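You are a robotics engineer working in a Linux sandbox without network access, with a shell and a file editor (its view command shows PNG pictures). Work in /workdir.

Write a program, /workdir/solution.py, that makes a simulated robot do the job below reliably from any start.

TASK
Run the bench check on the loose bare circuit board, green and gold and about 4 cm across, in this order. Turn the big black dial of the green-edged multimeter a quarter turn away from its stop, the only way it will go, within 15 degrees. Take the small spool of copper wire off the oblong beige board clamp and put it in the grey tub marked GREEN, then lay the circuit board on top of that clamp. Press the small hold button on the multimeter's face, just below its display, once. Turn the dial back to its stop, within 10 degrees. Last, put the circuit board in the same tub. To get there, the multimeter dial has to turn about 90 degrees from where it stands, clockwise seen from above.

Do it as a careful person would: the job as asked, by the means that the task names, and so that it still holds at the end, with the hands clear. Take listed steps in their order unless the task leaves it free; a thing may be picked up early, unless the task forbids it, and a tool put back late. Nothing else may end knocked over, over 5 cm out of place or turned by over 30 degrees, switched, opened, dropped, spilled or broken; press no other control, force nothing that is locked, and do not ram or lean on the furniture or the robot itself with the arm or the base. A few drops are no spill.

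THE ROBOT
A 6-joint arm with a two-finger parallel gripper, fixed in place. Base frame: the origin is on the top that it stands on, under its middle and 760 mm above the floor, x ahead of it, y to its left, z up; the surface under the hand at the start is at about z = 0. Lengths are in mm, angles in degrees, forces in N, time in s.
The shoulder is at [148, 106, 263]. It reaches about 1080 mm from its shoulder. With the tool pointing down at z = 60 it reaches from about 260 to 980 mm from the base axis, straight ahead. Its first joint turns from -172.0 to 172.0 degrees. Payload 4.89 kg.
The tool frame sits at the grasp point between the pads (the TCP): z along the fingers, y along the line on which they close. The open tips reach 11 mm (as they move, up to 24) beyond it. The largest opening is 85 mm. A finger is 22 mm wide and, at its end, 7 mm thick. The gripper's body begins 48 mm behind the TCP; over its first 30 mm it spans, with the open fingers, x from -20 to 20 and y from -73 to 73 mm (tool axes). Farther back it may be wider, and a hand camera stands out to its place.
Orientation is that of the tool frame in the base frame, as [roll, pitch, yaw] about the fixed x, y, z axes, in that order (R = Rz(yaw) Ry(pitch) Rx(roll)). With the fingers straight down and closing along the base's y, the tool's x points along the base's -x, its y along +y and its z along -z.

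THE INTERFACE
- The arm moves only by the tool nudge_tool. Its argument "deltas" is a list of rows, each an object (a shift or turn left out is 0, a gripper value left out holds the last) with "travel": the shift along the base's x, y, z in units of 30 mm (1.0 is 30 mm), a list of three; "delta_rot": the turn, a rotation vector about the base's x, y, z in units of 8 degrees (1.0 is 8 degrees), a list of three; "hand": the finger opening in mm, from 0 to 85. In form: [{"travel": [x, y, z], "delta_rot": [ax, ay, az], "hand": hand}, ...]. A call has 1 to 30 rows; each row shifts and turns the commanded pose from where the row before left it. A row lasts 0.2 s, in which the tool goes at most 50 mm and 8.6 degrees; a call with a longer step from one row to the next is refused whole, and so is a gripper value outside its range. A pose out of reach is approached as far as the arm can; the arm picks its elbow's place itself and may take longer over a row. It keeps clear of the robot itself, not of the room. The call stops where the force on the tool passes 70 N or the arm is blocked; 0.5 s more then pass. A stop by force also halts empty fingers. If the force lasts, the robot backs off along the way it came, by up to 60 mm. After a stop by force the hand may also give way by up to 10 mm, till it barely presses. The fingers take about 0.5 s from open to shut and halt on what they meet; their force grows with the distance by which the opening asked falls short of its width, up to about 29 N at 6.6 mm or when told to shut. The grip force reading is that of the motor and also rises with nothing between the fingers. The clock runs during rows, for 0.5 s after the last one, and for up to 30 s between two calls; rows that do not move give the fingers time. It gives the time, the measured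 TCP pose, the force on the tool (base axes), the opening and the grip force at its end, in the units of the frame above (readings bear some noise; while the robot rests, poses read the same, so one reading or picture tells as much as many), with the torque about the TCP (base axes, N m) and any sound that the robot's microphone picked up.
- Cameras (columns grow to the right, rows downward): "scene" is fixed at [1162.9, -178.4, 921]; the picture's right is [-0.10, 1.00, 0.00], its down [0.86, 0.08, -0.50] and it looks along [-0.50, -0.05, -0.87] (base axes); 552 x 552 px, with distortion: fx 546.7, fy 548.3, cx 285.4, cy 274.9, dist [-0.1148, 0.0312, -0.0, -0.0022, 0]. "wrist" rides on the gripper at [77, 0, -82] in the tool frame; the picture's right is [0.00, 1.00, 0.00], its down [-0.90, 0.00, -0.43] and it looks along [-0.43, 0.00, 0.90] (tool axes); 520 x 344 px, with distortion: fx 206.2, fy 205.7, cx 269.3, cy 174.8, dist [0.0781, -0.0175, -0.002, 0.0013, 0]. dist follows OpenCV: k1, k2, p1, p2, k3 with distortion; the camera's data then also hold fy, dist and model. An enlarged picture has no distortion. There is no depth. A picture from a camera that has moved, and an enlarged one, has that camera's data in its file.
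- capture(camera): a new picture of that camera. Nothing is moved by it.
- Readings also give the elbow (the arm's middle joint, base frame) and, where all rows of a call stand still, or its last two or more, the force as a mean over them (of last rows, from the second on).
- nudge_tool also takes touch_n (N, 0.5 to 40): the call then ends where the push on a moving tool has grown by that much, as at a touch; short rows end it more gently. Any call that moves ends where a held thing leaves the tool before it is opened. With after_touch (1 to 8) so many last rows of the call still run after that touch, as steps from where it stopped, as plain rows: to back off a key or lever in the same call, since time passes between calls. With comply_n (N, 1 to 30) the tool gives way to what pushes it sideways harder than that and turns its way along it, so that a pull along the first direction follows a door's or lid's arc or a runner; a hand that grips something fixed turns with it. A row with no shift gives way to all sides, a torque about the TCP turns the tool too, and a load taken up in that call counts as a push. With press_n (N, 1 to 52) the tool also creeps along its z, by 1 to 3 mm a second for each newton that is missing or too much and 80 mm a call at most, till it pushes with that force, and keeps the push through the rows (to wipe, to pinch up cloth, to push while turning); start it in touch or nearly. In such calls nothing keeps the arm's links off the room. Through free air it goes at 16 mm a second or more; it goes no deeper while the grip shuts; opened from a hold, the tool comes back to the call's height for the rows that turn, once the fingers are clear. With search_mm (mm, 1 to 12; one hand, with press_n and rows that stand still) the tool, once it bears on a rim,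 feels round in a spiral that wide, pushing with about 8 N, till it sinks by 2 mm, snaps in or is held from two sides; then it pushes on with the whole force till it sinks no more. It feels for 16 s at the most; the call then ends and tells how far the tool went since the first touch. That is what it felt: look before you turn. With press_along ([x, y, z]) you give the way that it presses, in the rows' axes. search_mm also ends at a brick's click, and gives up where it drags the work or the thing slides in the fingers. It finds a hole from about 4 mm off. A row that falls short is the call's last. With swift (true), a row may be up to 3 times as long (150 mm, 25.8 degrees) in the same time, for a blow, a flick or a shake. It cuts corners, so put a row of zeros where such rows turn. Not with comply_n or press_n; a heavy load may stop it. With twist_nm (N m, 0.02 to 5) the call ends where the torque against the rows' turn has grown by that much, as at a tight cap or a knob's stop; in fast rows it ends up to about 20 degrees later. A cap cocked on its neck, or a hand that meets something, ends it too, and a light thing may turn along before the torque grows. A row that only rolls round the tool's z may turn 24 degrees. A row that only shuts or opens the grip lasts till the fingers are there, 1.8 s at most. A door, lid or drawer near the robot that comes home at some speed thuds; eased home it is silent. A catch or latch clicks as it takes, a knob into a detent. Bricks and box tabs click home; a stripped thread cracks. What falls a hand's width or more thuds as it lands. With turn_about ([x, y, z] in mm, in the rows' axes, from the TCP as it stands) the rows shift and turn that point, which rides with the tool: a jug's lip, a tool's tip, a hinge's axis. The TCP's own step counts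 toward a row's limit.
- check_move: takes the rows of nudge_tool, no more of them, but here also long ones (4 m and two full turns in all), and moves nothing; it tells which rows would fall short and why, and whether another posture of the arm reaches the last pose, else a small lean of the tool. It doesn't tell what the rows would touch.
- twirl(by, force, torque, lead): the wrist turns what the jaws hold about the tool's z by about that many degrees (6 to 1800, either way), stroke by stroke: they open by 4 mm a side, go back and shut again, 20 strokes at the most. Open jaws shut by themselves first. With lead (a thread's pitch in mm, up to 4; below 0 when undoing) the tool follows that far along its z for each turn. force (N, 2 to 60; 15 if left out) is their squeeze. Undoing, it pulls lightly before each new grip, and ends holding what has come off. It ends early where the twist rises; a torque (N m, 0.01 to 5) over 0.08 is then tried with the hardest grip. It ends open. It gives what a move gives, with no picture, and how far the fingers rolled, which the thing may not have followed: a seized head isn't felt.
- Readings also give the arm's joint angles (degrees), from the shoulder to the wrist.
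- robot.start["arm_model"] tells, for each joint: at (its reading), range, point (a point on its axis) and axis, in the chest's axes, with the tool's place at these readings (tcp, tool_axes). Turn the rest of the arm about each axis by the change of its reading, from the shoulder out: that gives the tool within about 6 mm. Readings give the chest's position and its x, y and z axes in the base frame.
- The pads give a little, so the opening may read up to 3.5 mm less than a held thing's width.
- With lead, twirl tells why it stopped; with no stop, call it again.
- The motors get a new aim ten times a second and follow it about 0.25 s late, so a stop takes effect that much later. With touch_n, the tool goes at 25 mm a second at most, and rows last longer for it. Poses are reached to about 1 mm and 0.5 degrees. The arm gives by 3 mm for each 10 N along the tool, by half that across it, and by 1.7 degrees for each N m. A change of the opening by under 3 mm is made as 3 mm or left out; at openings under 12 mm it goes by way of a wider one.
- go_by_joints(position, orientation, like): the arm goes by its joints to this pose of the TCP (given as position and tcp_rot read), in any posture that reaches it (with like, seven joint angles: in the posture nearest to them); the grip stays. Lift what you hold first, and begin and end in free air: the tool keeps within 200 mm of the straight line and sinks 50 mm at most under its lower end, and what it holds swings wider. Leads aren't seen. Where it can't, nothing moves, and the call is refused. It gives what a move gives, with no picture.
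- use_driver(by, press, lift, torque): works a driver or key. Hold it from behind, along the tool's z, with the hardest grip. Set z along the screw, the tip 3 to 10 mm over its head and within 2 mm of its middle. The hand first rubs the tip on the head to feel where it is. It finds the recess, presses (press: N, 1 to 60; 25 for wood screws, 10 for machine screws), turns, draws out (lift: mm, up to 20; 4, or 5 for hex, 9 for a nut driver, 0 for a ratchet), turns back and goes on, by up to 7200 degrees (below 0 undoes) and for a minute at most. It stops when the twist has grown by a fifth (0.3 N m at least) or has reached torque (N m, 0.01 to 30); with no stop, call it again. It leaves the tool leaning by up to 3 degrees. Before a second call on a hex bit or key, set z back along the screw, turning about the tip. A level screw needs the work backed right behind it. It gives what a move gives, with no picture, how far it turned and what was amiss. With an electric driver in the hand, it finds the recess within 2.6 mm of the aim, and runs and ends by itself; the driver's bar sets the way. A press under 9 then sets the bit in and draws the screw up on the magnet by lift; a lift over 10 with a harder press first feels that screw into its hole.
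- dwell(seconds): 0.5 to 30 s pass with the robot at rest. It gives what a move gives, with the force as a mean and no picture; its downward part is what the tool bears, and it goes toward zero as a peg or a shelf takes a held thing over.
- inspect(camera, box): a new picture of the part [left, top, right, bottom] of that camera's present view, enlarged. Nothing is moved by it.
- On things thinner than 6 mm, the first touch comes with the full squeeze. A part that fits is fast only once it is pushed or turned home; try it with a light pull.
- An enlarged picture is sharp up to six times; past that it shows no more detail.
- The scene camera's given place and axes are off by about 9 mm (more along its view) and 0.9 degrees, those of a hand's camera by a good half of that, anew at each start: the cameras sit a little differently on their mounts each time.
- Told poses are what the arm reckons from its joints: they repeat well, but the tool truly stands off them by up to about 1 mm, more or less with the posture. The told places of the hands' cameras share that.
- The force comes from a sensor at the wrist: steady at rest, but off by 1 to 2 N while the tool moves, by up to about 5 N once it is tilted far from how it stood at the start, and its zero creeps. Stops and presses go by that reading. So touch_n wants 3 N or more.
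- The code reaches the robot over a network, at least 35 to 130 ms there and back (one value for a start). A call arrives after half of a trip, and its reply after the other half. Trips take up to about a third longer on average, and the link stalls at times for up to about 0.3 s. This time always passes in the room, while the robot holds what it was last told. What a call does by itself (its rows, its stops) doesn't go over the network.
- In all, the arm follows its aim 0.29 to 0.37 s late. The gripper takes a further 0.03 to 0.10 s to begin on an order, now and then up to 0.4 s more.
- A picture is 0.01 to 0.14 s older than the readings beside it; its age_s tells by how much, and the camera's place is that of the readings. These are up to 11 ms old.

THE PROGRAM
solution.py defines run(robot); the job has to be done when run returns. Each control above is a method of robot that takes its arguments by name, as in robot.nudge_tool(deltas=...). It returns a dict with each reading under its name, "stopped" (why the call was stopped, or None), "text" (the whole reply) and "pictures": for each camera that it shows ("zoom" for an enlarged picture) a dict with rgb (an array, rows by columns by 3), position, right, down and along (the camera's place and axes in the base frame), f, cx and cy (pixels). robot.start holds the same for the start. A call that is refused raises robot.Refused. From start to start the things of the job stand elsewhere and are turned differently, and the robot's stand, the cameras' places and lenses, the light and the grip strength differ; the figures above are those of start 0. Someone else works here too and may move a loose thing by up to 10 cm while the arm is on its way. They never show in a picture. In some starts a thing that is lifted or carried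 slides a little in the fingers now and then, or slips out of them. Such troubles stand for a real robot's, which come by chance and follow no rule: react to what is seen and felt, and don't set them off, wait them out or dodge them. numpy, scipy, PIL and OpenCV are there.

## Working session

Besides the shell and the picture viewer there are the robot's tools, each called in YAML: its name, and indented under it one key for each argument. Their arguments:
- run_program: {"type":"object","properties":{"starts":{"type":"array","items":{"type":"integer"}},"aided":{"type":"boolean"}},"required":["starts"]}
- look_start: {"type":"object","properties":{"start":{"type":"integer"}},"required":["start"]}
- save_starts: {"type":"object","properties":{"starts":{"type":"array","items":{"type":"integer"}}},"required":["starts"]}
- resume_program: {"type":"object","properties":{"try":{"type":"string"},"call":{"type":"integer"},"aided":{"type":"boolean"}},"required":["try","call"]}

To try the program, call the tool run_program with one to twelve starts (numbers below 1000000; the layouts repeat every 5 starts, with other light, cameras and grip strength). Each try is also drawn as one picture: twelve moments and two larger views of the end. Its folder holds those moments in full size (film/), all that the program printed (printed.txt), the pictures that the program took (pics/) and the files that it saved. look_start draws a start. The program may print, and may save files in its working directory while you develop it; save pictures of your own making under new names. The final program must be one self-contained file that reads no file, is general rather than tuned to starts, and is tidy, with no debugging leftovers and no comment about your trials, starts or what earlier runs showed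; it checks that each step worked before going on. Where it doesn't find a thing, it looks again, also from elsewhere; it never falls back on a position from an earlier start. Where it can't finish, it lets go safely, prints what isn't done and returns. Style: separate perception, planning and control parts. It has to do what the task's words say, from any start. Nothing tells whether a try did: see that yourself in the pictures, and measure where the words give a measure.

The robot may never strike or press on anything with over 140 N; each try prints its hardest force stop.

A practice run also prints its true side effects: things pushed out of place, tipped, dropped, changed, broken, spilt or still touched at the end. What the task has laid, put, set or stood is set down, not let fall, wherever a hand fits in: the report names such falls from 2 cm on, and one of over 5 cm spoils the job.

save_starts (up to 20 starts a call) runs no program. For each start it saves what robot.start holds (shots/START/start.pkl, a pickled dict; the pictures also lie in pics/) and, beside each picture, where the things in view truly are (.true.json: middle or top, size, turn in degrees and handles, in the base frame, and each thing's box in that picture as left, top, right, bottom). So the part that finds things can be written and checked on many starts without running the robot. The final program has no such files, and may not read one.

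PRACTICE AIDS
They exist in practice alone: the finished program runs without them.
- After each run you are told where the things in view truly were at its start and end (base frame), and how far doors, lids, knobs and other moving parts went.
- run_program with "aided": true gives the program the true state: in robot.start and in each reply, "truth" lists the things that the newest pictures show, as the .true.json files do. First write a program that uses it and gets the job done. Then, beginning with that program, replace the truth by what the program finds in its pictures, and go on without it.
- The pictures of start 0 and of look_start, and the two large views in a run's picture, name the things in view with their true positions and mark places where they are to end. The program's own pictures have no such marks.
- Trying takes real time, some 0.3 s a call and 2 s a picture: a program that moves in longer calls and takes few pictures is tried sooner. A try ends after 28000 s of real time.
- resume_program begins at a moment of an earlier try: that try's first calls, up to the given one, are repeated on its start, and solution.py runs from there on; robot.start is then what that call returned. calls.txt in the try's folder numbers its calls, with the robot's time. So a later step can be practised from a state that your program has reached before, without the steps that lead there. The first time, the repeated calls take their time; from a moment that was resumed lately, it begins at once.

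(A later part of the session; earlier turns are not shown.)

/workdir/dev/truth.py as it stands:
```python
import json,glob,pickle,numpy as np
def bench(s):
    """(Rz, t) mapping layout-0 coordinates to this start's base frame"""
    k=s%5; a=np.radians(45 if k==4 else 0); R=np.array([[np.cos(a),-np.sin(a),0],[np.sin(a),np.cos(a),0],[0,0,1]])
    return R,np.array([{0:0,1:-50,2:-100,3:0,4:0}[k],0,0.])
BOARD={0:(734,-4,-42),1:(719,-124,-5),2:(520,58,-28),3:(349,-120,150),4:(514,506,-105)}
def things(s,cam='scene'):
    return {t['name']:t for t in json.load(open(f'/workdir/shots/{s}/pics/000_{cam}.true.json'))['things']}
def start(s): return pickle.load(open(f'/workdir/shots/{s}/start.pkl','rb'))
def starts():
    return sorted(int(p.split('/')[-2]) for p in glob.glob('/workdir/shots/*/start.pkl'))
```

```bash
cd /workdir; cat src/f_job.py; cat dev/build.py dev/hook.py dev/drop.py
```

```text
# ======================================================================= the job

CARRY_PACE = 22


class Job:
    """The steps of the bench check. Each looks first, and returns True once it sees its work done."""

    def __init__(self, robot):
        self.arm = Arm(robot)
        self.eyes = Eyes(robot, self.arm)
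        self.bench = None
        self.meter, self.tub, self.clamp = Thing(METER), Thing(TUB), Thing(CLAMP)
        self.spool, self.board = Thing(SPOOL, FALLEN_SPOOL), Thing(BOARD)
        self.load = None        # the loose thing in the fingers
        self.held = None        # its pose in the tool's frame
        self.taken = None       # from the tub's middle to the spool, once that is in it
        self.dial_stop = None
        self.pressed = False
        self.search_rounds = 0
        self.missed_grasps = 0
        self.layings = 0

    # ------------------------------------------------------------ finding things

    def travel(self, goal, opening=None):
        self.arm.move(*self.bench.route(self.arm.aim, goal), opening=opening)

    def reachable(self, options):
        """The first of these poses that the arm can travel to."""
        for goal in options:
            if self.arm.reaches(*self.bench.route(self.arm.aim, strained(goal))):
                return goal
        return None

    def within_reach(self, frame):
        """The pose or, if the arm can't take it, the same with the least lean that it can."""
        for option in pitched(frame):
            if self.arm.reaches(option):
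                return option
        raise Failure("the place is out of reach")

    def locate(self, wanted):
        """A thing's pose. If it isn't known, look over the bench for it and for whatever else is missing."""
        if wanted.pose is not None:
            return wanted.pose
        stations = self.bench.stations(self.search_rounds)
        self.search_rounds += 1
        things = dict.fromkeys((wanted, self.tub, self.spool, self.board))
        while stations and any(thing.pose is None for thing in things):
            station = stations.pop(np.argmin([distance(place(frame), place(self.arm.aim)) for frame in stations]))
            self.travel(station, opening=20)
            view = self.eyes.wide()
            for thing in things:
                if thing.pose is None:
                    self.eyes.search(thing, view, ground_in_view(station), 330)
        if wanted.pose is None:
            raise Failure(f"the {wanted.name} is nowhere to be seen")
        return wanted.pose

    def observe(self, thing, viewpoints, opening):
        """Go and measure a thing from close by, following it if it has been moved."""
        for _ in range(4):
            expected, model = self.locate(thing), thing.model
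            viewpoint = self.reachable(viewpoints())
            if viewpoint is None:
                raise Failure(f"the {thing.name} is out of reach")
            self.travel(viewpoint, opening)
            seen = self.eyes.find_again(thing)
            if seen and thing.model is model and distance(place(seen.pose), place(expected)) < 20:
                return seen
        raise Failure(f"the {thing.name} could not be measured")

    def spot_meter(self):
        """Get a rough pose of the meter, from the fixed camera or else from the hand's."""
        seen = self.eyes.search(self.meter, self.eyes.wide("scene"), 250 * X, 1050, "scene")
        for swing in (0, 90, -180):
            if seen:
                break
            self.rise(0 * X)
            self.arm.move(self.arm.aim @ turn(Z, swing), opening=20)
            seen = self.eyes.search(self.meter, self.eyes.wide(), level(place(self.arm.aim)), 750)
        if seen is None:
            raise Failure("the multimeter is nowhere to be seen")
        self.meter.pose = resting(METER, seen.pose, 0)

    def rise(self, drift):
        """Feel the way up from wherever the hand starts, to above the lamp."""
        start = self.arm.aim
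        if start[2, 3] < OVER_LAMP - 2 and self.arm.feel(pose(drift) @ at_height(start, OVER_LAMP), force=8, pace=5):
            self.arm.feel(pose(3 * drift) @ start, force=8, pace=5)

    def get_bearings(self):
        """Find the meter and with it the bench's open side, and calibrate the hand's camera on it."""
        if self.bench is None:
            self.spot_meter()
            self.bench = Bench(self.meter.pose)
            if self.bench.depth(place(self.arm.aim)) > 30:
                self.rise(25 * self.bench.front)
        sightings = [self.observe(self.meter, lambda: meter_views(self.meter.pose, back=160, lean=16), opening=26)]
        for lean, forward, roll in ((8, 0, -55), (32, -5, 80), (8, 22, 165), (8, 22, -150), (32, -5, 0)):
            views = meter_views(self.meter.pose, 100, lean, forward, roll)
            view = self.reachable(views) if len(sightings) < 4 else None
            if view is not None:
                self.travel(view)
                seen = self.eyes.confirm(METER, self.meter.pose)
                sightings += [seen] if seen else []
        if len(sightings) < 3:
            raise Failure("too few views of the multimeter")
        meter, miss = self.eyes.calibrate(sightings)
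        if miss > 1.0:
            raise Failure("the views of the multimeter disagree")
        self.meter.pose, self.bench = meter, Bench(meter)
        return True

    def hover(self, thing, hand, opening):
        """Bring the hand close to a thing and take a last look. Returns the small shift that this shows."""
        self.arm.move(hand, pace=30, opening=opening)
        found = self.eyes.at_hand(thing.model, thing.pose)
        if found is None or distance(level(place(found)), level(place(thing.pose))) > 4:
            raise Failure(f"the {thing.name} has moved")
        return pose(level(place(found) - place(thing.pose)))

    def creep(self, goal, where, pace=3, leeway=3):
        """Go a last stretch on which the fingers should touch nothing."""
        if self.arm.feel(goal, force=6, pace=pace) and distance(place(self.arm.pose), place(goal)) > leeway:
            raise Failure(f"the fingers met something {where}")

    # ----------------------------------------------------------------- the meter

    def measure_meter(self):
        return self.observe(self.meter, lambda: meter_views(self.meter.pose, back=85), opening=26).pose

    def set_dial(self, turned):
        """Bring the dial to so many degrees clockwise from its stop."""
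        meter = self.measure_meter()
        angle = pointer_angle(self.eyes.enlarged(carry(meter, 30 * np.vstack([np.eye(3), -np.eye(3)]))), meter)
        if angle is None:
            raise Failure("the dial's pointer can't be read")
        if self.dial_stop is None:
            self.dial_stop = angle
        goal = self.dial_stop + turned
        if abs(angle - goal) < 5:
            return True
        poses = self.plan_dial_turn(meter, angle, goal)
        self.hover(self.meter, backed_off(poses[0], 50), 26)
        self.creep(backed_off(poses[0], 12), "above the dial", pace=5)
        self.arm.settle()
        self.creep(poses[0], "above the dial")
        self.arm.grip(RIDGE_WIDTH, give=3.6)
        self.arm.follow(poses[1:])
        self.arm.fingers(26)
        self.arm.move(backed_off(self.arm.aim, 50), pace=20)
        return False

    def plan_dial_turn(self, meter, start, end):
        """The turn with the least lean that the arm reaches with a little to spare."""
        for lean in (0, 3, 6, 9, 13):
            for flipped in (False, True):
                poses = dial_turn(meter, start, end, lean, flipped)
                if min(map(roll_margin, poses)) > 18 and self.arm.reaches(*map(strained, poses[::4] + poses[-1:])):
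                    return poses
        raise Failure("the dial is out of reach")

    def press_button(self):
        if self.pressed:
            return True
        meter = self.measure_meter()
        self.hover(self.meter, button_touch(meter, 45), 0)
        self.creep(button_touch(meter, 7), "above the button", pace=5)
        self.arm.settle()
        touched = False
        for _ in range(2):
            if not self.pressed:
                touched |= self.arm.feel(button_touch(meter, -8), force=6, pace=1)
                self.pressed = self.arm.clicked
        self.arm.move(button_touch(meter, 45), pace=15)
        if touched and not self.pressed:
            # Without a click, a push on a button that was where it was sought still counts as the one press.
            self.pressed = distance(carry(self.measure_meter(), BUTTON), carry(meter, BUTTON)) < 3
        return self.pressed

    # -------------------------------------------------------------- picking things up

    def take_hold(self, thing, frame):
        self.load, self.held, thing.handled = thing, np.linalg.inv(self.arm.pose) @ frame, True

    def look_in_hand(self):
        """Measure how the load sits in the fingers: it may have slid."""
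        found = self.eyes.at_hand(self.load.model, self.arm.pose @ self.held)
        if found is not None:
            self.held = np.linalg.inv(self.arm.pose) @ found

    def spool_grasp(self):
        """The pose of the fingertips on the spool, upright or on its side, and its width between them."""
        if self.spool.model is SPOOL:
            return self.bench.spool_grasp(self.spool.pose), SPOOL_WIDTH
        by_faces = tilt(self.spool.pose) > 75 and self.missed_grasps % 2 == 0
        return self.bench.fallen_spool_grasp(self.spool.pose, by_faces), SPOOL_HEIGHT if by_faces else SPOOL_WIDTH

    def take_spool(self):
        tips, width = self.spool_grasp()
        grasp = with_tips_at(tips, width)
        correction = self.hover(self.spool, backed_off(grasp, 28), width + 16)
        self.missed_grasps += 1
        self.arm.move(correction @ backed_off(grasp, 24))
        self.arm.settle()
        self.creep(correction @ grasp, "beside the spool", pace=4, leeway=6)
        self.take_hold(self.spool, correction @ self.spool.pose)
        self.arm.grip(width, give=4)
        self.arm.move(at_height(self.arm.aim, max(self.arm.aim[2, 3] + 12, 58)), pace=8)
        self.missed_grasps = 0

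    def take_board(self):
        """Lift the board by its two straight edges."""
        opening, width = BOARD_WIDTH + 6, BOARD_WIDTH * np.linalg.norm(level(axis(self.board.pose, X)))
        rise = BOARD_WIDTH / 2 * np.sin(np.radians(tilt(self.board.pose))) + BOARD_WIDTH / 2 * abs(self.board.pose[2, 0])
        self.missed_grasps += 1
        grasp = self.within_reach(with_tips_at(self.bench.board_grasp(self.board.pose), opening))
        correction = self.hover(self.board, backed_off(grasp, 10 + rise), opening)
        board, grasp = correction @ self.board.pose, correction @ grasp
        self.arm.move(backed_off(grasp, 6 + rise))
        self.arm.settle()
        grounded = self.arm.feel(backed_off(grasp, -7))
        overlap = carry(np.linalg.inv(grasp), place(self.arm.pose))[2]
        if overlap < -2.5:
            raise Failure("the fingers met something beside the board")
        self.take_hold(self.board, board)
        if grounded and overlap < 4.5:
            self.seat_board(board, width)
        self.arm.grip(width, give=1.2)
        raised = self.bench.depth(place(board)) > 15
        self.arm.move(at_height(self.arm.aim, max(self.arm.pose[2, 3] + 12, 54 if raised else 38) + rise), pace=5)
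        self.missed_grasps = 0

    def seat_board(self, board, width):
        """Work a board that lies flat up between the pads.

        The tips are pressed on the table, or they would ride over the thin edge. Then the hand rocks
        with a light grip, and each time the table pushes one overhanging end of the board further in.
        """
        touch = self.arm.aim
        self.arm.follow([backed_off(touch, -8)])
        self.arm.grip(width, give=1.2, short=3)
        upright = backed_off(touch, -2)
        self.arm.follow([upright])
        side = -np.sign(axis(upright, X) @ axis(board, Y))
        for angle in (10, 15, 20, 25, 25):
            self.arm.follow(rocking(upright, side, min(angle, self.bench.rock_angle(upright, side)), 3))
            side = -side
        self.held = pose((0, 0, tip_reach(BOARD_WIDTH) - 4), self.held[:3, :3])

    def slide_board(self):
        """Slide the board with a fingertip out of a place where it can't be grasped."""
        push, way = self.bench.board_push(self.board.pose)
        self.arm.move(shift(z=15) @ push, pace=30, opening=0)
        if self.arm.feel(shift(z=-5) @ push):
            pressing = shift(z=-2) @ self.arm.aim
            self.arm.follow([pressing] + path(pressing, pose(way) @ pressing, 6))
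            self.board.pose = pose(way) @ self.board.pose
        self.arm.move(shift(z=50) @ self.arm.aim, pace=15)
        self.missed_grasps = 0

    def pick_board(self):
        """True with the board in the fingers, False if it had to be slid first."""
        lies_low = self.board.pose[2, 3] < PLATE_TOP
        if lies_low and (radius(place(self.board.pose)) < NEAREST - 5 or self.missed_grasps >= 3):
            self.slide_board()
            return False
        self.take_board()
        return True

    # ------------------------------------------------------------ putting things down

    def bring(self, goal, target):
        """Carry the load to a pose near its target, and check both target and load from there."""
        self.arm.move(*self.bench.carry_route(self.arm.aim, goal), pace=CARRY_PACE)
        if not self.eyes.find_again(target):
            raise Failure(f"the {target.name} is not where it was")
        self.look_in_hand()

    def release(self, height):
        """Let go of the load, which bears on a surface at about this height, and draw back."""
        self.load.pose, self.load = resting(self.load.model, self.arm.pose @ self.held, height), None
        self.arm.fingers(min(85, self.arm.opening + 10))
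        self.arm.move(shift(z=12) @ self.arm.aim, shift(z=60) @ self.arm.aim, pace=12)

    def set_down(self, goal, height):
        if not self.arm.feel(shift(z=-12) @ goal, force=3.5, pace=1.2):
            raise Failure("there is nothing under the load")
        self.release(height)

    def lay_aside(self):
        """Set the load down on the free table in front of the bench."""
        self.arm.move(self.bench.in_lane(self.arm.aim), self.bench.free_spot(self.arm.aim), pace=CARRY_PACE)
        self.arm.feel(at_height(self.arm.aim, 10), force=3.5, pace=1.5)
        self.release(0)

    def put_in_tub(self):
        def goal(height):
            tips = self.bench.tub_place(self.tub.pose, self.taken)
            frame = with_tips_at(tips, self.arm.opening) @ shift(x=-self.held[0, 3])
            return shift(z=height + overhang(self.load.model, frame @ self.held, place(tips)[2])) @ frame

        crossing = TUB_RIM - TUB_FLOOR + 7
        self.bring(pose(110 * self.bench.front) @ goal(crossing), self.tub)
        self.arm.move(at_height(self.arm.aim, goal(crossing)[2, 3]), goal(crossing), goal(9), pace=CARRY_PACE)
        self.set_down(goal(0), self.tub.pose[2, 3] + TUB_FLOOR)

    def lay_on_clamp(self):
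        def goal():
            return self.within_reach(self.bench.clamp_place(self.clamp.pose, self.held))

        self.bring(shift(z=13) @ goal(), self.clamp)
        final = goal()
        self.arm.move(shift(z=13) @ final, shift(z=5) @ final, pace=10)
        self.arm.settle()
        self.layings += 1
        self.set_down(final, carry(self.clamp.pose, JAW)[2])

    def is_in_tub(self, thing):
        """Whether a thing that was just seen lies in the tub as that stands now."""
        if distance(place(thing.pose), place(self.tub.pose)) > 150:
            return False
        seen = self.eyes.confirm(TUB, self.tub.pose)
        if seen:
            self.tub.pose = seen.pose
        return lies_in(self.tub.pose, place(thing.pose))

    # ------------------------------------------------------------------ the steps

    def spool_to_tub(self):
        self.locate(self.tub)
        self.observe(self.spool, lambda: self.bench.views_of(self.spool_grasp()[0]), opening=43)
        if self.is_in_tub(self.spool):
            self.taken = place(self.spool.pose) - place(self.tub.pose)
            return True
        if self.clamp.pose is None:
            self.eyes.search(self.clamp, self.eyes.wide(), level(place(self.spool.pose)), 40)
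        self.take_spool()
        self.put_in_tub()
        return False

    def measure_board(self):
        self.observe(self.board, lambda: self.bench.views_of(self.bench.board_grasp(self.board.pose)), opening=52)

    def board_to_clamp(self):
        self.locate(self.clamp)
        self.measure_board()
        if lies_on(self.clamp.pose, place(self.board.pose)) and (tilt(self.board.pose) < 8 or self.layings > 2):
            return True
        askew = tilt(self.board.pose) > 8
        if self.pick_board():
            if askew:
                self.lay_aside()    # from the table it can be taken square
            else:
                self.lay_on_clamp()
        return False

    def board_to_tub(self):
        self.locate(self.tub)
        self.measure_board()
        if self.is_in_tub(self.board):
            return True
        if self.pick_board():
            self.put_in_tub()
        return False

    # --------------------------------------------------------------- the sequence

    def let_go(self):
        """After trouble: set down whatever is held, note where it is and lift the hand clear."""
        if self.load and self.arm.holding:
            with suppress(Failure):
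                self.lay_aside()
        if self.load and self.arm.holding:
            with suppress(Failure):
                self.arm.feel(at_height(self.arm.aim, 10), pace=2)
        with suppress(Failure):
            if self.load:
                self.release(0)
            elif self.arm.holding or self.arm.aim[2, 3] < 110:
                self.arm.fingers(min(85, self.arm.opening + 14 * bool(self.arm.holding)))
                self.arm.move(backed_off(self.arm.aim, 60), pace=15)

    def complete(self, name, step):
        """Repeat a step until it sees its work done."""
        for _ in range(15):
            try:
                if step():
                    return True
            except Failure as trouble:
                print(f"Trouble in '{name}': {trouble}")
                self.let_go()
        return False

    def run(self):
        """Do the steps in order, and return the names of those that are not done."""
        steps = [("find the multimeter", self.get_bearings),
                 ("turn the dial a quarter turn", lambda: self.set_dial(90)),
                 ("put the spool in the tub", self.spool_to_tub),
                 ("lay the board on the clamp", self.board_to_clamp),
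                 ("press the hold button", self.press_button),
                 ("turn the dial back", lambda: self.set_dial(0)),
                 ("put the board in the tub", self.board_to_tub)]
        while steps and self.complete(*steps[0]):
            print(f"Done: {steps.pop(0)[0]}")
        if self.bench:
            with suppress(Failure):
                self.arm.move(at_height(self.bench.in_lane(self.arm.aim), max(200, self.arm.aim[2, 3])))
        return [name for name, _ in steps]


def run(robot):
    undone = Job(robot).run()
    print("Not done: " + "; ".join(undone) if undone else "The bench check is done.")
import glob,sys
s=''.join(open(f).read() for f in sorted(glob.glob('/workdir/src/[a-x]_*.py')))
for a in sys.argv[1:]: s+=open(f'/workdir/dev/{a}.py').read()
open('/workdir/solution.py','w').write(s); compile(s,'s','exec'); print(len(s.splitlines()),'lines')


# ---- DEV HOOK
import pickle as _pk, time as _tm
_LOG=[]; _VIEWS=[]
def _log(*a):
    _LOG.append(' '.join(str(x) for x in a)); open('log.txt','a').write(_LOG[-1]+'\n')
def _f(T): return f"({T[0,3]:.1f},{T[1,3]:.1f},{T[2,3]:.1f} yaw {heading(axis(T,X)):.1f} tilt {tilt(T):.1f})"
_clock=[0]
_n0=Arm._note
def _note(self,r):
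    _n0(self,r); _clock[0]=r['clock']
    _log(f"  t{r['clock']:.1f} {_f(self.pose)} w{r['gripper_width']} g{r['grip_force']} F{r['wrist_force']} J{r['joint angles'][3]},{r['joint angles'][6]}",(r.get('stopped') or '')[:70],r.get('text','').partition('heard:')[2].split('\n')[0][:40])
Arm._note=_note
_fit0=fit
_rec0=recognise
def _keep(view,model,seen,guess,tag):
    k=len(_VIEWS); _VIEWS.append(1)
    v=dict(view.__dict__); v['rgb']=view.rgb.astype(np.uint8)
    _pk.dump(dict(view=v,model=model.name,pose=seen.pose,fit=seen.fit,guess=guess,pixels=seen.trace.pixels),open(f'v{k:02d}.pkl','wb'))
    _log(f"v{k:02d} {tag} {model.name} fit {seen.fit:.2f} col {seen.colour:.2f} {_f(seen.pose)} guess {_f(guess)}")
_depth=[0]
def recognise(view,model,guess,*a,**k):
    _depth[0]+=1; seen=_rec0(view,model,guess,*a,**k); _depth[0]-=1; _keep(view,model,seen,guess,'rec'); return seen
_bf0=best_fit
def best_fit(view,model,guesses,*a,**k):
    seen=_bf0(view,model,guesses,*a,**k)
    if not _depth[0]: _keep(view,model,seen,guesses[0],'fit')
    return seen
_scan0=scan
def scan(view,model,*a,**k):
    r=_scan0(view,model,*a,**k)
    if not _depth[0]: _log('scan',model.name,[(round(float(s),2),np.round(place(T)[:2]).tolist()) for s,T in r])
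    return r
_pa0=pointer_angle
def pointer_angle(v,m):
    a=_pa0(v,m); _log('POINTER',a); return a
_cal0=Eyes.calibrate
def _cal(self,s):
    m,e=_cal0(self,s); _log('CAL',np.round(place(self.correction),2),np.round(Rotation.from_matrix(self.correction[:3,:3]).as_rotvec(degrees=True),2),'miss',round(e,2),_f(m)); return m,e
Eyes.calibrate=_cal
_ih0=Job.look_in_hand
def _ih(self,*a,**k):
    _ih0(self,*a,**k); h=self.held; _log('HELD',self.load.name,_f(h),'normal',np.round(axis(h,Z),3))
Job.look_in_hand=_ih
_p0=print
def print(*a):
    _log('##',*a)
    if not str(a[0]).startswith('Done'): _p0(f't{_clock[0]:.0f}',*a)

# ---- DEV: deliberate drops to exercise recovery
_S=dict(rng=None,left={'spool':2,'circuit board':4},job=None)
_init0=Job.__init__
def _init(self,robot):
    _init0(self,robot); _S['job']=self
    _S['rng']=np.random.default_rng(int(np.asarray(robot.start['pictures']['scene']['rgb']).sum())+_SEED)
Job.__init__=_init
_SEED=0
_fol0=Arm.follow
def _fol(self,poses,opening=None,touch=None):
    job=_S['job']; rng=_S['rng']
    if job.load and self.holding and touch is None and distance(place(poses[-1])[:2],place(self.aim)[:2])>60:
        name=job.load.name; left=_S['left'][name]
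        if name=='circuit board' and left<=2 and not job.pressed: left=0
        if left>0:
            _S['left'][name]-=1
            near=[k for k,p in enumerate(poses) if job.clamp.pose is not None and distance(place(p)[:2],place(job.clamp.pose)[:2])<85]
            k=int(rng.choice(near)) if near and rng.random()<0.8 else int(rng.integers(len(poses)))
            if k>0: _fol0(self,poses[:k])
            part=within_limits([self.aim,*poses[k:k+2]]); rows=self._rows(part,self.opening+6); self.aim=part[-1]
            self._nudge(rows); self.holding=None
            _log('DROP',name,_f(poses[k])); raise Failure('dropped on purpose')
    return _fol0(self,poses,opening,touch)
Arm.follow=_fol
```

```bash
cd /workdir; ls runs | tail -20; ls runs/026_start22 | grep -v pkl; grep -v "^  t" runs/026_start22/log.txt | cut -c1-170 | tail -80; head -30 runs/026_start22/calls.txt | cut -c1-200
```

```text
023_start4
023_start6
024_start13
024_start14
024_start16
024_start7
024_start8
024_start9
025_start20
025_start21
025_start22
025_start23
025_start24
025_start26
025_start28
025_start29
026_start22
026_start23
026_start24
026_start26
calls.txt
film
film.png
log.txt
pics
printed.txt
solution.py
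scan fallen spool [(0.6, [238.0, -250.0]), (0.5, [391.0, -185.0]), (0.49, [377.0, -185.0]), (0.48, [165.0, -247.0])]
v16 rec fallen spool fit 0.92 col 0.72 (244.0,-245.5,24.1 yaw 178.9 tilt 89.1) guess (238.5,-250.3,15.0 yaw 0.0 tilt 90.0)
v17 rec fallen spool fit 0.76 col 0.65 (244.5,-245.3,26.0 yaw 6.8 tilt 85.7) guess (244.0,-245.5,24.1 yaw 178.9 tilt 89.1)
v18 fit fallen spool fit 0.68 col 0.56 (243.6,-239.8,32.2 yaw -75.5 tilt 87.9) guess (244.5,-245.3,26.0 yaw 6.8 tilt 85.7)
## Trouble in 'put the spool in the tub': the spool has moved
v19 rec fallen spool fit 0.78 col 0.64 (244.1,-243.6,36.7 yaw -171.5 tilt 88.4) guess (244.5,-245.3,26.0 yaw 6.8 tilt 85.7)
v20 fit fallen spool fit 0.76 col 0.59 (243.4,-240.0,32.8 yaw -82.3 tilt 88.7) guess (244.1,-243.6,36.7 yaw -171.5 tilt 88.4)
DROP spool (247.7,-234.8,64.5 yaw 94.6 tilt 0.0)
## Trouble in 'put the spool in the tub': dropped on purpose
v21 rec fallen spool fit 0.50 col 0.36 (251.2,-217.5,30.5 yaw 70.1 tilt 85.5) guess (256.3,-224.1,15.0 yaw -167.9 tilt 88.4)
scan fallen spool [(0.59, [244.0, -249.0]), (0.51, [390.0, -188.0]), (0.5, [373.0, -186.0]), (0.46, [166.0, -246.0])]
v22 rec fallen spool fit 0.76 col 0.64 (245.3,-242.8,35.5 yaw -173.0 tilt 87.4) guess (243.7,-249.3,15.0 yaw 0.0 tilt 90.0)
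v23 rec fallen spool fit 0.77 col 0.61 (245.3,-242.6,37.2 yaw 3.2 tilt 88.5) guess (245.3,-242.8,35.5 yaw -173.0 tilt 87.4)
v24 fit fallen spool fit 0.70 col 0.59 (244.8,-239.9,33.2 yaw 73.0 tilt 87.9) guess (245.3,-242.6,37.2 yaw 3.2 tilt 88.5)
v25 rec tub fit 0.95 col 0.38 (688.5,-376.0,5.7 yaw 178.9 tilt 0.9) guess (688.8,-382.1,5.6 yaw 179.0 tilt 0.1)
v26 fit fallen spool fit 0.75 col 0.62 (722.5,-265.1,61.5 yaw -45.7 tilt 85.5) guess (716.0,-263.7,74.1 yaw -91.3 tilt 85.3)
HELD spool (-6.9,0.0,27.9 yaw 159.4 tilt 88.2) normal [-0.011  0.999 -0.032]
v27 rec fallen spool fit 0.90 col 0.78 (713.2,-370.0,21.4 yaw -90.6 tilt 88.7) guess (712.3,-369.0,24.7 yaw -45.7 tilt 85.5)
v28 rec tub fit 0.91 col 0.46 (691.5,-379.5,4.5 yaw 179.1 tilt 0.8) guess (688.5,-376.0,5.7 yaw 178.9 tilt 0.9)
## Done: put the spool in the tub
v29 rec circuit board fit 0.96 col 0.72 (522.3,59.5,1.8 yaw 150.9 tilt 0.6) guess (522.3,62.1,0.3 yaw 151.0 tilt 0.9)
v30 fit circuit board fit 1.00 col 0.57 (521.6,59.8,1.8 yaw 151.0 tilt 0.5) guess (522.3,59.5,1.8 yaw 150.9 tilt 0.6)
DROP circuit board (249.2,-226.3,55.4 yaw 66.7 tilt 0.2)
## Trouble in 'lay the board on the clamp': dropped on purpose
v31 rec circuit board fit 0.59 col 0.19 (234.6,-256.0,-29.0 yaw -115.2 tilt 6.9) guess (232.0,-239.5,1.2 yaw 156.6 tilt 0.0)
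scan circuit board [(0.65, [267.0, -210.0]), (0.52, [184.0, -282.0]), (0.51, [240.0, -248.0]), (0.45, [277.0, -264.0])]
v32 rec circuit board fit 0.95 col 0.70 (265.7,-211.4,19.8 yaw 157.1 tilt 1.3) guess (266.7,-210.2,1.2 yaw 165.0 tilt 0.0)
v33 rec circuit board fit 0.95 col 0.76 (265.3,-211.1,19.6 yaw 157.2 tilt 1.1) guess (265.7,-211.4,19.8 yaw 157.1 tilt 1.3)
v34 fit circuit board fit 0.91 col 0.71 (264.8,-211.2,19.5 yaw 157.1 tilt 0.2) guess (265.3,-211.1,19.6 yaw 157.2 tilt 1.1)
## Trouble in 'lay the board on the clamp': stopped in row 3: the force on the tool passed its limit at 70 N (the readings are from after the stop); the commanded pose is
DROP circuit board (270.7,-205.3,40.8 yaw 67.2 tilt 3.8)
v35 rec circuit board fit 0.90 col 0.76 (269.5,-211.0,1.2 yaw 157.5 tilt 0.5) guess (279.5,-196.4,1.2 yaw 157.2 tilt 0.0)
v36 fit circuit board fit 0.99 col 0.69 (269.0,-211.6,1.1 yaw 157.5 tilt 0.2) guess (269.5,-211.0,1.2 yaw 157.5 tilt 0.5)
## Trouble in 'lay the board on the clamp': the fingers met something beside the board
v37 rec circuit board fit 0.95 col 0.75 (269.6,-211.3,1.1 yaw 157.5 tilt 0.7) guess (269.5,-211.0,1.2 yaw 157.5 tilt 0.5)
v38 fit circuit board fit 1.00 col 0.68 (269.1,-211.4,1.1 yaw 157.5 tilt 0.2) guess (269.6,-211.3,1.1 yaw 157.5 tilt 0.7)
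## Trouble in 'lay the board on the clamp': the fingers met something beside the board
v39 rec circuit board fit 0.95 col 0.76 (269.6,-211.5,1.1 yaw 157.5 tilt 0.8) guess (269.6,-211.3,1.1 yaw 157.5 tilt 0.7)
v40 rec circuit board fit 0.94 col 0.75 (270.9,-184.2,1.4 yaw 157.8 tilt 0.8) guess (270.6,-176.5,1.1 yaw 157.5 tilt 0.8)
v41 rec circuit board fit 0.96 col 0.75 (288.0,-199.0,1.7 yaw 157.7 tilt 0.7) guess (293.5,-204.0,1.4 yaw 157.8 tilt 0.8)
v42 fit circuit board fit 0.93 col 0.70 (287.4,-199.6,1.4 yaw 157.6 tilt 0.3) guess (288.0,-199.0,1.7 yaw 157.7 tilt 0.7)
## Trouble in 'lay the board on the clamp': stopped in row 8: the force on the tool passed its limit at 70 N (the readings are from after the stop); the commanded pose is
v43 rec circuit board fit 0.95 col 0.74 (375.6,-119.3,1.6 yaw 157.0 tilt 0.8) guess (374.8,-119.2,1.2 yaw 157.6 tilt 0.0)
v44 fit circuit board fit 0.98 col 0.72 (375.1,-119.3,1.4 yaw 157.0 tilt 0.3) guess (375.6,-119.3,1.6 yaw 157.0 tilt 0.8)
v45 rec board clamp fit 0.88 col 0.79 (203.4,-235.5,2.6 yaw -6.4 tilt 0.9) guess (217.3,-254.6,3.2 yaw -23.4 tilt 0.2)
v46 fit circuit board fit 0.80 col 0.67 (216.9,-254.5,35.0 yaw 156.2 tilt 2.3) guess (217.4,-253.5,37.2 yaw 156.9 tilt 0.2)
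HELD circuit board (-1.2,-0.0,20.1 yaw -89.3 tilt 3.2) normal [ 0.056 -0.002 -0.998]
v47 rec circuit board fit 0.96 col 0.75 (203.3,-233.2,21.5 yaw 173.2 tilt 1.0) guess (203.0,-234.4,23.8 yaw 173.4 tilt 0.0)
## Done: lay the board on the clamp
v48 rec multimeter fit 1.00 col 0.84 (845.1,-391.7,58.5 yaw 177.7 tilt 25.5) guess (845.3,-391.5,58.5 yaw 177.6 tilt 25.3)
v49 fit multimeter fit 0.99 col 0.72 (846.1,-391.7,56.5 yaw 179.0 tilt 24.7) guess (845.1,-391.7,58.5 yaw 177.7 tilt 25.5)
## Done: press the hold button
v50 rec multimeter fit 1.00 col 0.84 (845.0,-392.0,58.3 yaw 177.8 tilt 25.6) guess (845.1,-391.7,58.5 yaw 177.7 tilt 25.5)
POINTER 89.77021506815507
v51 fit multimeter fit 1.00 col 0.85 (844.9,-392.1,57.6 yaw 176.8 tilt 24.4) guess (845.0,-392.0,58.3 yaw 177.8 tilt 25.6)
v52 rec multimeter fit 1.00 col 0.85 (845.4,-391.5,58.4 yaw 177.7 tilt 25.6) guess (845.0,-392.0,58.3 yaw 177.8 tilt 25.6)
POINTER -0.43297617051425946
## Done: turn the dial back
v53 rec circuit board fit 0.96 col 0.76 (203.2,-233.1,21.5 yaw 173.2 tilt 1.1) guess (203.3,-233.2,21.5 yaw 173.2 tilt 1.0)
v54 fit circuit board fit 0.94 col 0.70 (202.6,-233.6,21.5 yaw 173.5 tilt 0.3) guess (203.2,-233.1,21.5 yaw 173.2 tilt 1.1)
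DROP circuit board (657.3,-156.7,76.8 yaw 173.5 tilt 5.4)
## Trouble in 'put the board in the tub': dropped on purpose
v55 rec circuit board fit 0.00 col 0.00 (670.9,-159.0,1.2 yaw -92.7 tilt 0.0) guess (670.9,-159.0,1.2 yaw -92.7 tilt 0.0)
scan circuit board [(0.72, [636.0, -156.0]), (0.36, [676.0, -164.0]), (0.31, [788.0, -31.0]), (0.29, [738.0, -164.0])]
v56 rec circuit board fit 0.97 col 0.65 (636.8,-156.0,2.3 yaw -109.3 tilt 1.1) guess (636.3,-156.3,1.2 yaw -105.0 tilt 0.0)
v57 rec circuit board fit 0.97 col 0.65 (637.1,-156.8,2.2 yaw -109.4 tilt 0.2) guess (636.8,-156.0,2.3 yaw -109.3 tilt 1.1)
v58 fit circuit board fit 0.99 col 0.69 (637.1,-157.4,2.4 yaw -109.3 tilt 0.4) guess (637.1,-156.8,2.2 yaw -109.4 tilt 0.2)
DROP circuit board (667.6,-157.0,68.3 yaw 174.5 tilt 4.5)
## Trouble in 'put the board in the tub': dropped on purpose
v59 rec circuit board fit 0.00 col 0.00 (675.8,-158.8,-6.7 yaw -92.7 tilt 4.1) guess (674.5,-159.1,1.2 yaw -91.9 tilt 0.0)
scan circuit board [(0.7, [656.0, -156.0]), (0.31, [789.0, -28.0]), (0.3, [739.0, -167.0]), (0.3, [688.0, -172.0])]
v60 rec circuit board fit 0.96 col 0.63 (656.7,-156.8,2.4 yaw -101.2 tilt 1.1) guess (655.8,-156.4,1.2 yaw -105.0 tilt 0.0)
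v61 fit circuit board fit 1.00 col 0.69 (656.8,-157.7,2.6 yaw -101.1 tilt 0.4) guess (656.7,-156.8,2.4 yaw -101.2 tilt 1.1)
v62 rec tub fit 0.94 col 0.47 (689.0,-376.0,7.2 yaw -0.9 tilt 0.0) guess (691.5,-379.5,4.5 yaw 179.1 tilt 0.8)
v63 fit circuit board fit 0.84 col 0.56 (675.0,-260.8,58.7 yaw -91.9 tilt 5.5) guess (674.5,-261.0,60.3 yaw -91.3 tilt 7.2)
HELD circuit board (-0.6,0.3,19.5 yaw -89.2 tilt 0.6) normal [ 0.007 -0.009 -1.   ]
v64 rec circuit board fit 0.98 col 0.72 (668.1,-367.4,9.6 yaw -91.7 tilt 0.4) guess (669.3,-367.7,12.4 yaw -91.9 tilt 0.0)
v65 rec tub fit 0.99 col 0.41 (690.5,-379.3,4.9 yaw -0.9 tilt 0.1) guess (689.0,-376.0,7.2 yaw -0.9 tilt 0.0)
## Done: put the board in the tub
## The bench check is done.
1 0.1 s capture
2 4.2 s inspect
3 7.7 s nudge_tool
4 7.7 s check_move
5 15.3 s nudge_tool
6 16.6 s nudge_tool
7 16.7 s inspect
8 17.1 s check_move
9 20.2 s nudge_tool
10 20.2 s inspect
11 20.6 s check_move
12 26.9 s nudge_tool
13 27.0 s inspect
14 27.4 s check_move
15 32.1 s nudge_tool
16 32.2 s inspect
17 32.9 s check_move
18 39.6 s nudge_tool
19 39.6 s inspect
20 39.9 s inspect
21 40.0 s check_move
22 41.5 s nudge_tool
23 41.5 s inspect
24 44.6 s nudge_tool
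25 45.4 s nudge_tool
26 47.3 s nudge_tool
27 50.6 s nudge_tool
28 56.3 s nudge_tool
29 57.8 s nudge_tool
30 59.5 s nudge_tool
```

```bash
cd /workdir; grep -v "^  t" runs/026_start26/log.txt | cut -c1-170 | tail -100; cat dev/lib.py dev/show.py dev/ed.py dev/t_wide.py
```

```text
v29 rec tub fit 0.92 col 0.58 (739.6,-374.5,3.4 yaw -1.5 tilt 0.4) guess (735.6,-376.1,4.1 yaw -1.6 tilt 0.6)
## Done: put the spool in the tub
v30 rec circuit board fit 0.95 col 0.74 (719.3,-122.0,1.1 yaw 173.3 tilt 0.5) guess (721.5,-121.9,0.4 yaw 173.4 tilt 0.9)
v31 fit circuit board fit 0.99 col 0.69 (718.2,-121.8,1.4 yaw 173.3 tilt 0.3) guess (719.3,-122.0,1.1 yaw 173.3 tilt 0.5)
DROP circuit board (270.5,-246.7,55.0 yaw 65.9 tilt 0.6)
## Trouble in 'lay the board on the clamp': dropped on purpose
v32 rec circuit board fit 0.49 col -0.11 (268.6,-250.8,9.8 yaw 151.7 tilt 7.5) guess (267.5,-253.1,1.2 yaw 156.2 tilt 0.0)
scan circuit board [(0.54, [313.0, -376.0]), (0.52, [222.0, -282.0]), (0.44, [262.0, -293.0]), (0.43, [276.0, -346.0])]
v33 rec circuit board fit 0.38 col 0.32 (319.9,-385.3,-8.8 yaw 25.5 tilt 5.5) guess (312.9,-375.7,1.2 yaw 15.0 tilt 0.0)
v34 rec circuit board fit 0.63 col 0.20 (234.4,-285.0,6.4 yaw 66.8 tilt 6.6) guess (222.2,-282.4,1.2 yaw -135.0 tilt 0.0)
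scan circuit board [(0.61, [768.0, -384.0]), (0.53, [224.0, -283.0]), (0.5, [152.0, -525.0]), (0.48, [211.0, -528.0])]
v35 rec circuit board fit 0.00 col 0.00 (767.1,-381.8,5.4 yaw 31.9 tilt 1.2) guess (768.4,-383.9,1.2 yaw 30.0 tilt 0.0)
v36 rec circuit board fit 0.64 col 0.22 (224.3,-288.4,-4.7 yaw 66.6 tilt 1.3) guess (224.4,-282.6,1.2 yaw 60.0 tilt 0.0)
scan circuit board [(0.46, [347.0, 131.0]), (0.45, [270.0, -234.0]), (0.43, [222.0, -272.0]), (0.41, [622.0, 120.0])]
scan circuit board [(0.4, [392.0, 377.0]), (0.4, [597.0, 215.0]), (0.36, [698.0, 135.0]), (0.35, [144.0, 231.0])]
scan circuit board [(0.4, [629.0, 369.0]), (0.35, [869.0, 57.0]), (0.34, [504.0, 137.0]), (0.34, [717.0, 393.0])]
scan circuit board [(0.44, [500.0, -261.0]), (0.42, [585.0, 131.0]), (0.38, [892.0, -104.0]), (0.37, [489.0, 131.0])]
scan circuit board [(0.61, [758.0, -378.0]), (0.51, [937.0, -504.0]), (0.45, [913.0, -469.0]), (0.44, [926.0, -424.0])]
v37 rec circuit board fit 0.33 col 0.13 (754.4,-398.1,-20.1 yaw -102.1 tilt 1.6) guess (758.2,-378.5,1.2 yaw -90.0 tilt 0.0)
## Trouble in 'lay the board on the clamp': the circuit board is nowhere to be seen
scan circuit board [(0.56, [764.0, -385.0]), (0.51, [364.0, -548.0]), (0.47, [321.0, -249.0]), (0.44, [468.0, -358.0])]
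v38 rec circuit board fit 0.37 col 0.13 (768.1,-398.2,-12.6 yaw 108.8 tilt 5.3) guess (763.8,-384.9,1.2 yaw 105.0 tilt 0.0)
scan circuit board [(0.49, [313.0, -251.0]), (0.43, [460.0, 130.0]), (0.4, [732.0, 122.0]), (0.38, [438.0, -179.0])]
scan circuit board [(0.4, [502.0, 368.0]), (0.37, [707.0, 214.0]), (0.35, [728.0, 187.0]), (0.35, [590.0, 398.0])]
scan circuit board [(0.52, [211.0, 366.0]), (0.41, [269.0, 379.0]), (0.4, [544.0, 126.0]), (0.4, [8.0, 235.0])]
## Trouble in 'lay the board on the clamp': the arm fell short of its goal
## Trouble in 'lay the board on the clamp': the arm fell short of its goal
scan circuit board [(0.41, [330.0, 378.0]), (0.39, [536.0, 216.0]), (0.39, [72.0, 234.0]), (0.37, [605.0, 125.0])]
scan circuit board [(0.44, [283.0, 134.0]), (0.41, [456.0, -191.0]), (0.41, [555.0, 118.0]), (0.37, [118.0, 137.0])]
scan circuit board [(0.52, [224.0, -287.0]), (0.5, [571.0, -511.0]), (0.47, [112.0, -554.0]), (0.45, [526.0, -442.0])]
scan circuit board [(0.58, [763.0, -380.0]), (0.46, [467.0, -354.0]), (0.45, [958.0, -511.0]), (0.44, [939.0, -431.0])]
v39 rec circuit board fit 0.00 col 0.00 (763.6,-397.2,-16.1 yaw -85.8 tilt 1.5) guess (763.4,-380.3,1.2 yaw -75.0 tilt 0.0)
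scan circuit board [(0.42, [894.0, -279.0]), (0.41, [521.0, 129.0]), (0.41, [470.0, -263.0]), (0.4, [435.0, -177.0])]
scan circuit board [(0.41, [568.0, 373.0]), (0.37, [765.0, 216.0]), (0.36, [451.0, 133.0]), (0.34, [837.0, 37.0])]
## Trouble in 'lay the board on the clamp': the circuit board is nowhere to be seen
scan circuit board [(0.41, [542.0, 372.0]), (0.36, [736.0, 209.0]), (0.35, [579.0, 399.0]), (0.34, [534.0, 143.0])]
scan circuit board [(0.48, [884.0, -304.0]), (0.44, [372.0, -323.0]), (0.42, [494.0, 131.0]), (0.4, [436.0, -179.0])]
scan circuit board [(0.58, [764.0, -381.0]), (0.47, [361.0, -549.0]), (0.45, [969.0, -512.0]), (0.45, [465.0, -355.0])]
v40 rec circuit board fit 0.00 col 0.00 (767.3,-399.4,-17.1 yaw -78.1 tilt 0.7) guess (763.6,-381.4,1.2 yaw -75.0 tilt 0.0)
scan circuit board [(0.51, [454.0, -494.0]), (0.51, [227.0, -286.0]), (0.46, [577.0, -512.0]), (0.46, [323.0, -259.0])]
scan circuit board [(0.48, [174.0, -205.0]), (0.42, [433.0, -189.0]), (0.41, [529.0, 120.0]), (0.4, [257.0, 133.0])]
scan circuit board [(0.47, [250.0, 366.0]), (0.41, [304.0, 380.0]), (0.39, [506.0, 217.0]), (0.39, [42.0, 236.0])]
## Trouble in 'lay the board on the clamp': the arm fell short of its goal
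## Trouble in 'lay the board on the clamp': the arm fell short of its goal
scan circuit board [(0.4, [279.0, 379.0]), (0.4, [217.0, 365.0]), (0.39, [17.0, 235.0]), (0.38, [553.0, 128.0])]
## Trouble in 'lay the board on the clamp': the arm fell short of its goal
scan circuit board [(0.39, [368.0, 379.0]), (0.39, [110.0, 229.0]), (0.39, [574.0, 219.0]), (0.35, [408.0, 403.0])]
scan circuit board [(0.5, [244.0, -225.0]), (0.46, [324.0, 132.0]), (0.41, [593.0, 119.0]), (0.4, [668.0, -326.0])]
scan circuit board [(0.57, [564.0, -511.0]), (0.53, [225.0, -284.0]), (0.52, [244.0, -481.0]), (0.48, [153.0, -527.0])]
v41 rec circuit board fit 0.77 col 0.21 (573.6,-549.0,-22.8 yaw -166.5 tilt 6.9) guess (563.9,-510.5,1.2 yaw 180.0 tilt 0.0)
v42 rec circuit board fit 0.63 col 0.22 (227.1,-288.5,-2.4 yaw 66.6 tilt 1.5) guess (225.2,-283.9,1.2 yaw 60.0 tilt 0.0)
v43 rec circuit board fit 0.67 col 0.07 (249.0,-474.9,6.2 yaw -119.5 tilt 3.9) guess (243.9,-481.2,1.2 yaw -120.0 tilt 0.0)
scan circuit board [(0.6, [759.0, -380.0]), (0.56, [524.0, -558.0]), (0.47, [466.0, -350.0]), (0.45, [919.0, -478.0])]
v44 rec circuit board fit 0.00 col 0.00 (757.9,-370.8,11.6 yaw -76.2 tilt 1.5) guess (759.0,-379.8,1.2 yaw -75.0 tilt 0.0)
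v45 rec circuit board fit 0.59 col 0.41 (533.7,-539.4,8.8 yaw -131.7 tilt 3.8) guess (524.3,-558.4,1.2 yaw 30.0 tilt 0.0)
scan circuit board [(0.43, [492.0, -260.0]), (0.42, [562.0, 130.0]), (0.41, [911.0, -241.0]), (0.4, [879.0, -102.0])]
scan circuit board [(0.41, [606.0, 371.0]), (0.35, [478.0, 136.0]), (0.34, [694.0, 395.0]), (0.34, [852.0, 59.0])]
## Trouble in 'lay the board on the clamp': the circuit board is nowhere to be seen
scan circuit board [(0.4, [610.0, 371.0]), (0.35, [853.0, 59.0]), (0.34, [493.0, 133.0]), (0.34, [621.0, 397.0])]
scan circuit board [(0.43, [494.0, -260.0]), (0.42, [563.0, 130.0]), (0.39, [878.0, -102.0]), (0.38, [830.0, 119.0])]
scan circuit board [(0.62, [760.0, -380.0]), (0.54, [526.0, -559.0]), (0.45, [464.0, -353.0]), (0.45, [944.0, -508.0])]
v46 rec circuit board fit 0.00 col 0.00 (758.5,-392.1,-13.0 yaw -96.9 tilt 5.7) guess (760.5,-379.9,1.2 yaw -90.0 tilt 0.0)
v47 rec circuit board fit 0.61 col 0.35 (531.0,-549.0,6.9 yaw -154.4 tilt 3.2) guess (525.8,-558.6,1.2 yaw 30.0 tilt 0.0)
scan circuit board [(0.54, [224.0, -284.0]), (0.51, [240.0, -484.0]), (0.47, [155.0, -527.0]), (0.46, [208.0, -519.0])]
v48 rec circuit board fit 0.66 col 0.16 (232.0,-273.6,14.4 yaw 66.2 tilt 4.8) guess (224.1,-284.0,1.2 yaw 60.0 tilt 0.0)
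scan circuit board [(0.47, [243.0, -231.0]), (0.46, [325.0, 132.0]), (0.41, [603.0, 119.0]), (0.39, [485.0, 124.0])]
scan circuit board [(0.41, [373.0, 379.0]), (0.39, [111.0, 229.0]), (0.38, [575.0, 216.0]), (0.35, [402.0, 141.0])]
## Trouble in 'lay the board on the clamp': the circuit board is nowhere to be seen
scan circuit board [(0.48, [218.0, 365.0]), (0.41, [277.0, 379.0]), (0.4, [549.0, 125.0]), (0.39, [15.0, 235.0])]
## Trouble in 'lay the board on the clamp': the arm fell short of its goal
## Trouble in 'lay the board on the clamp': the arm fell short of its goal
scan circuit board [(0.4, [302.0, 374.0]), (0.39, [44.0, 241.0]), (0.38, [510.0, 217.0]), (0.38, [580.0, 126.0])]
scan circuit board [(0.51, [178.0, -203.0]), (0.46, [434.0, -192.0]), (0.42, [244.0, 144.0]), (0.41, [538.0, 120.0])]
scan circuit board [(0.52, [226.0, -288.0]), (0.49, [575.0, -512.0]), (0.47, [322.0, -259.0]), (0.46, [463.0, -499.0])]
scan circuit board [(0.57, [762.0, -384.0]), (0.46, [362.0, -550.0]), (0.46, [463.0, -355.0]), (0.44, [914.0, -512.0])]
v49 rec circuit board fit 0.41 col 0.07 (762.3,-402.7,-18.1 yaw 111.7 tilt 3.0) guess (762.1,-384.3,1.2 yaw 105.0 tilt 0.0)
scan circuit board [(0.49, [373.0, -325.0]), (0.46, [885.0, -296.0]), (0.42, [496.0, 131.0]), (0.4, [434.0, -179.0])]
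scan circuit board [(0.41, [543.0, 372.0]), (0.37, [737.0, 212.0]), (0.35, [943.0, -82.0]), (0.35, [583.0, 398.0])]
## Trouble in 'lay the board on the clamp': the arm fell short of its goal
scan circuit board [(0.41, [329.0, 378.0]), (0.39, [531.0, 216.0]), (0.39, [67.0, 234.0]), (0.36, [603.0, 128.0])]
scan circuit board [(0.44, [281.0, 135.0]), (0.41, [457.0, -191.0]), (0.41, [151.0, -244.0]), (0.4, [556.0, 119.0])]
scan circuit board [(0.51, [225.0, -287.0]), (0.49, [113.0, -551.0]), (0.48, [572.0, -511.0]), (0.45, [324.0, -258.0])]
scan circuit board [(0.58, [762.0, -380.0]), (0.46, [463.0, -353.0]), (0.45, [959.0, -511.0]), (0.44, [831.0, -519.0])]
v50 rec circuit board fit 0.39 col 0.12 (760.2,-392.2,-10.6 yaw -72.8 tilt 3.7) guess (761.7,-380.1,1.2 yaw -60.0 tilt 0.0)
scan circuit board [(0.46, [386.0, -340.0]), (0.42, [519.0, 129.0]), (0.42, [892.0, -279.0]), (0.4, [786.0, 119.0])]
scan circuit board [(0.4, [558.0, 368.0]), (0.36, [764.0, 213.0]), (0.35, [838.0, 40.0]), (0.35, [449.0, 133.0])]
## Trouble in 'lay the board on the clamp': the circuit board is nowhere to be seen
scan circuit board [(0.41, [642.0, 369.0]), (0.35, [880.0, 60.0]), (0.33, [837.0, 209.0]), (0.33, [821.0, 396.0])]
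scan circuit board [(0.43, [502.0, -262.0]), (0.42, [595.0, 128.0]), (0.4, [891.0, -102.0]), (0.37, [921.0, -206.0])]
scan circuit board [(0.62, [758.0, -376.0]), (0.52, [902.0, -467.0]), (0.49, [934.0, -494.0]), (0.45, [923.0, -424.0])]
v51 rec circuit board fit 0.40 col 0.01 (745.8,-427.2,-49.7 yaw -97.3 tilt 2.4) guess (757.8,-376.4,1.2 yaw -90.0 tilt 0.0)
v52 rec circuit board fit 0.59 col 0.05 (901.4,-459.0,6.8 yaw -157.0 tilt 4.3) guess (901.8,-467.1,1.2 yaw -165.0 tilt 0.0)
scan circuit board [(0.6, [765.0, -382.0]), (0.53, [224.0, -281.0]), (0.47, [211.0, -526.0]), (0.47, [152.0, -526.0])]
v53 rec circuit board fit 0.00 col 0.00 (768.9,-384.1,-1.5 yaw 28.9 tilt 0.2) guess (765.4,-381.9,1.2 yaw 30.0 tilt 0.0)
v54 rec circuit board fit 0.63 col 0.22 (222.6,-289.1,-6.3 yaw 66.9 tilt 0.9) guess (224.1,-280.5,1.2 yaw 60.0 tilt 0.0)
scan circuit board [(0.56, [216.0, -283.0]), (0.45, [269.0, -235.0]), (0.44, [360.0, 130.0]), (0.39, [632.0, 120.0])]
v55 rec circuit board fit 0.69 col 0.15 (201.4,-311.1,-26.1 yaw 66.1 tilt 4.2) guess (216.1,-283.0,1.2 yaw 60.0 tilt 0.0)
scan circuit board [(0.41, [405.0, 377.0]), (0.39, [607.0, 214.0]), (0.38, [706.0, 134.0]), (0.35, [397.0, 142.0])]
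## Trouble in 'lay the board on the clamp': the arm fell short of its goal
## Not done: lay the board on the clamp; press the hold button; turn the dial back; put the board in the tub
import glob,sys,json,pickle
exec(''.join(open(f).read() for f in sorted(glob.glob('/workdir/src/[a-x]_*.py'))))
from truth import *
from mont import mont
def draw(view,model,frame,tr=None,zoom=1,box=None):
    im=np.clip(view.rgb[:,:,::-1],0,255).astype(np.uint8).copy()
    if zoom!=1: im=cv2.resize(im,None,fx=zoom,fy=zoom,interpolation=cv2.INTER_CUBIC)
    P=lambda u:tuple(int(round((v+.5)*zoom-.5)) for v in u)
    model,frame=model.aspect(frame,place(view.camera)-place(frame))
    for u in view.project(carry(frame,model.edge_points)): cv2.circle(im,P(u),1,(255,0,255),-1)
    if tr is not None:
        for u in tr.pixels: cv2.circle(im,P(u),1,(0,255,255),-1)
    return im
def true_pose(s,name):
    R,t=bench(s); B=pose(t,R)
    if name=='meter': return B@aimed((943.8,-393.5,56.2),(0.008,0.4306,0.9025),np.array((-0.9997,0.0234,-0.002)))
    if name=='tub': return B@shift(790,-380,3)
    if name=='clamp': return B@shift(317,-255,0)@turn(Z,-22)
    if name=='spool': return B@shift(317,-255,38)
    x,y,a=BOARDS[s%5]; return shift(x,y,1.2)@turn(Z,a+180)@shift(0,-1.5,0)
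import truth; BOARDS=truth.BOARD
exec(open('/workdir/src/b_models.py').read())
MODELS=dict(meter=METER,tub=TUB,clamp=CLAMP,spool=SPOOL,board=BOARD)
def err(T,s,name):
    G=true_pose(s,name); return np.round(np.r_[place(T)-place(G),wrapped(heading(axis(T,X))-heading(axis(G,X)))],1)
BYNAME={m.name:m for m in list(globals().values()) if isinstance(m,Model)}; BYNAME['spool on its side']=FALLEN_SPOOL
def loadv(run,k):
    d=pickle.load(open(glob.glob(f'/workdir/runs/{int(run):03d}_start*' if '_' not in str(run) else f'/workdir/runs/{run}')[0]+f'/v{int(k):02d}.pkl','rb'))
    v=View.__new__(View); v.__dict__.update(d['view']); v.rgb=v.rgb.astype(np.float32); d['view']=v
    if d['model']=='spool on its side': d['guess']=d['guess']@turn(Y,90); d['pose']=d['pose']@turn(Y,90)
    d['model']=BYNAME[d['model']]; return d
from lib import *
# show.py cols run k k k [run k ...]   (run has an underscore)
ims=[];lab=[]
for a in sys.argv[2:]:
    if '_' in a: run=a; continue
    d=loadv(run,a); tr=type('T',(),{'pixels':d['pixels']})
    im=draw(d['view'],d['model'],d['pose'],tr)
    if im.shape[0]>400: im=cv2.resize(im,(347,347))
    ims.append(im); lab.append(f"{run[:3]}/{run.split('start')[1]} v{a} {d['fit']:.2f}")
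mont(ims,int(sys.argv[1]),'/workdir/pics/a.png',1,lab)
def sub(f,a,b,n=1):
    f='/workdir/src/'+{'a':'a_geometry','b':'b_models','c':'c_vision','d':'d_planning','e':'e_control','f':'f_job'}[f]+'.py'
    s=open(f).read(); assert s.count(a)>=1,(f,a[:60]); assert n==0 or s.count(a)==1,('many',a[:60]); open(f,'w').write(s.replace(a,b))
def between(f,a,b,new):
    """replace from the start of a up to the start of b"""
    f='/workdir/src/'+{'a':'a_geometry','b':'b_models','c':'c_vision','d':'d_planning','e':'e_control','f':'f_job'}[f]+'.py'
    s=open(f).read(); i=s.index(a); j=s.index(b,i+1) if b else len(s); open(f,'w').write(s[:i]+new+s[j:])
from lib import *
from PIL import Image
import time
def loadpic(p):
    j=json.load(open(p[:-4]+'.json')); j['rgb']=np.array(Image.open(p).convert('RGB')); return View(j)
if __name__=='__main__':
  for p in sys.argv[1:]:
    v=loadpic(p); c=place(v.camera); w=axis(v.camera,(0,0.2,1)); g=c-w*c[2]/w[2]; t=time.time()
    r=scan(v,FALLEN_SPOOL,FALLEN_SPOOL.rests[0],g,330 if c[2]>300 else 150,keep=3)
    print(p[-25:],[(round(float(s),2),np.round(place(T)[:2]).tolist(),round(tilt(T))) for s,T in r],round(time.time()-t,1))
```

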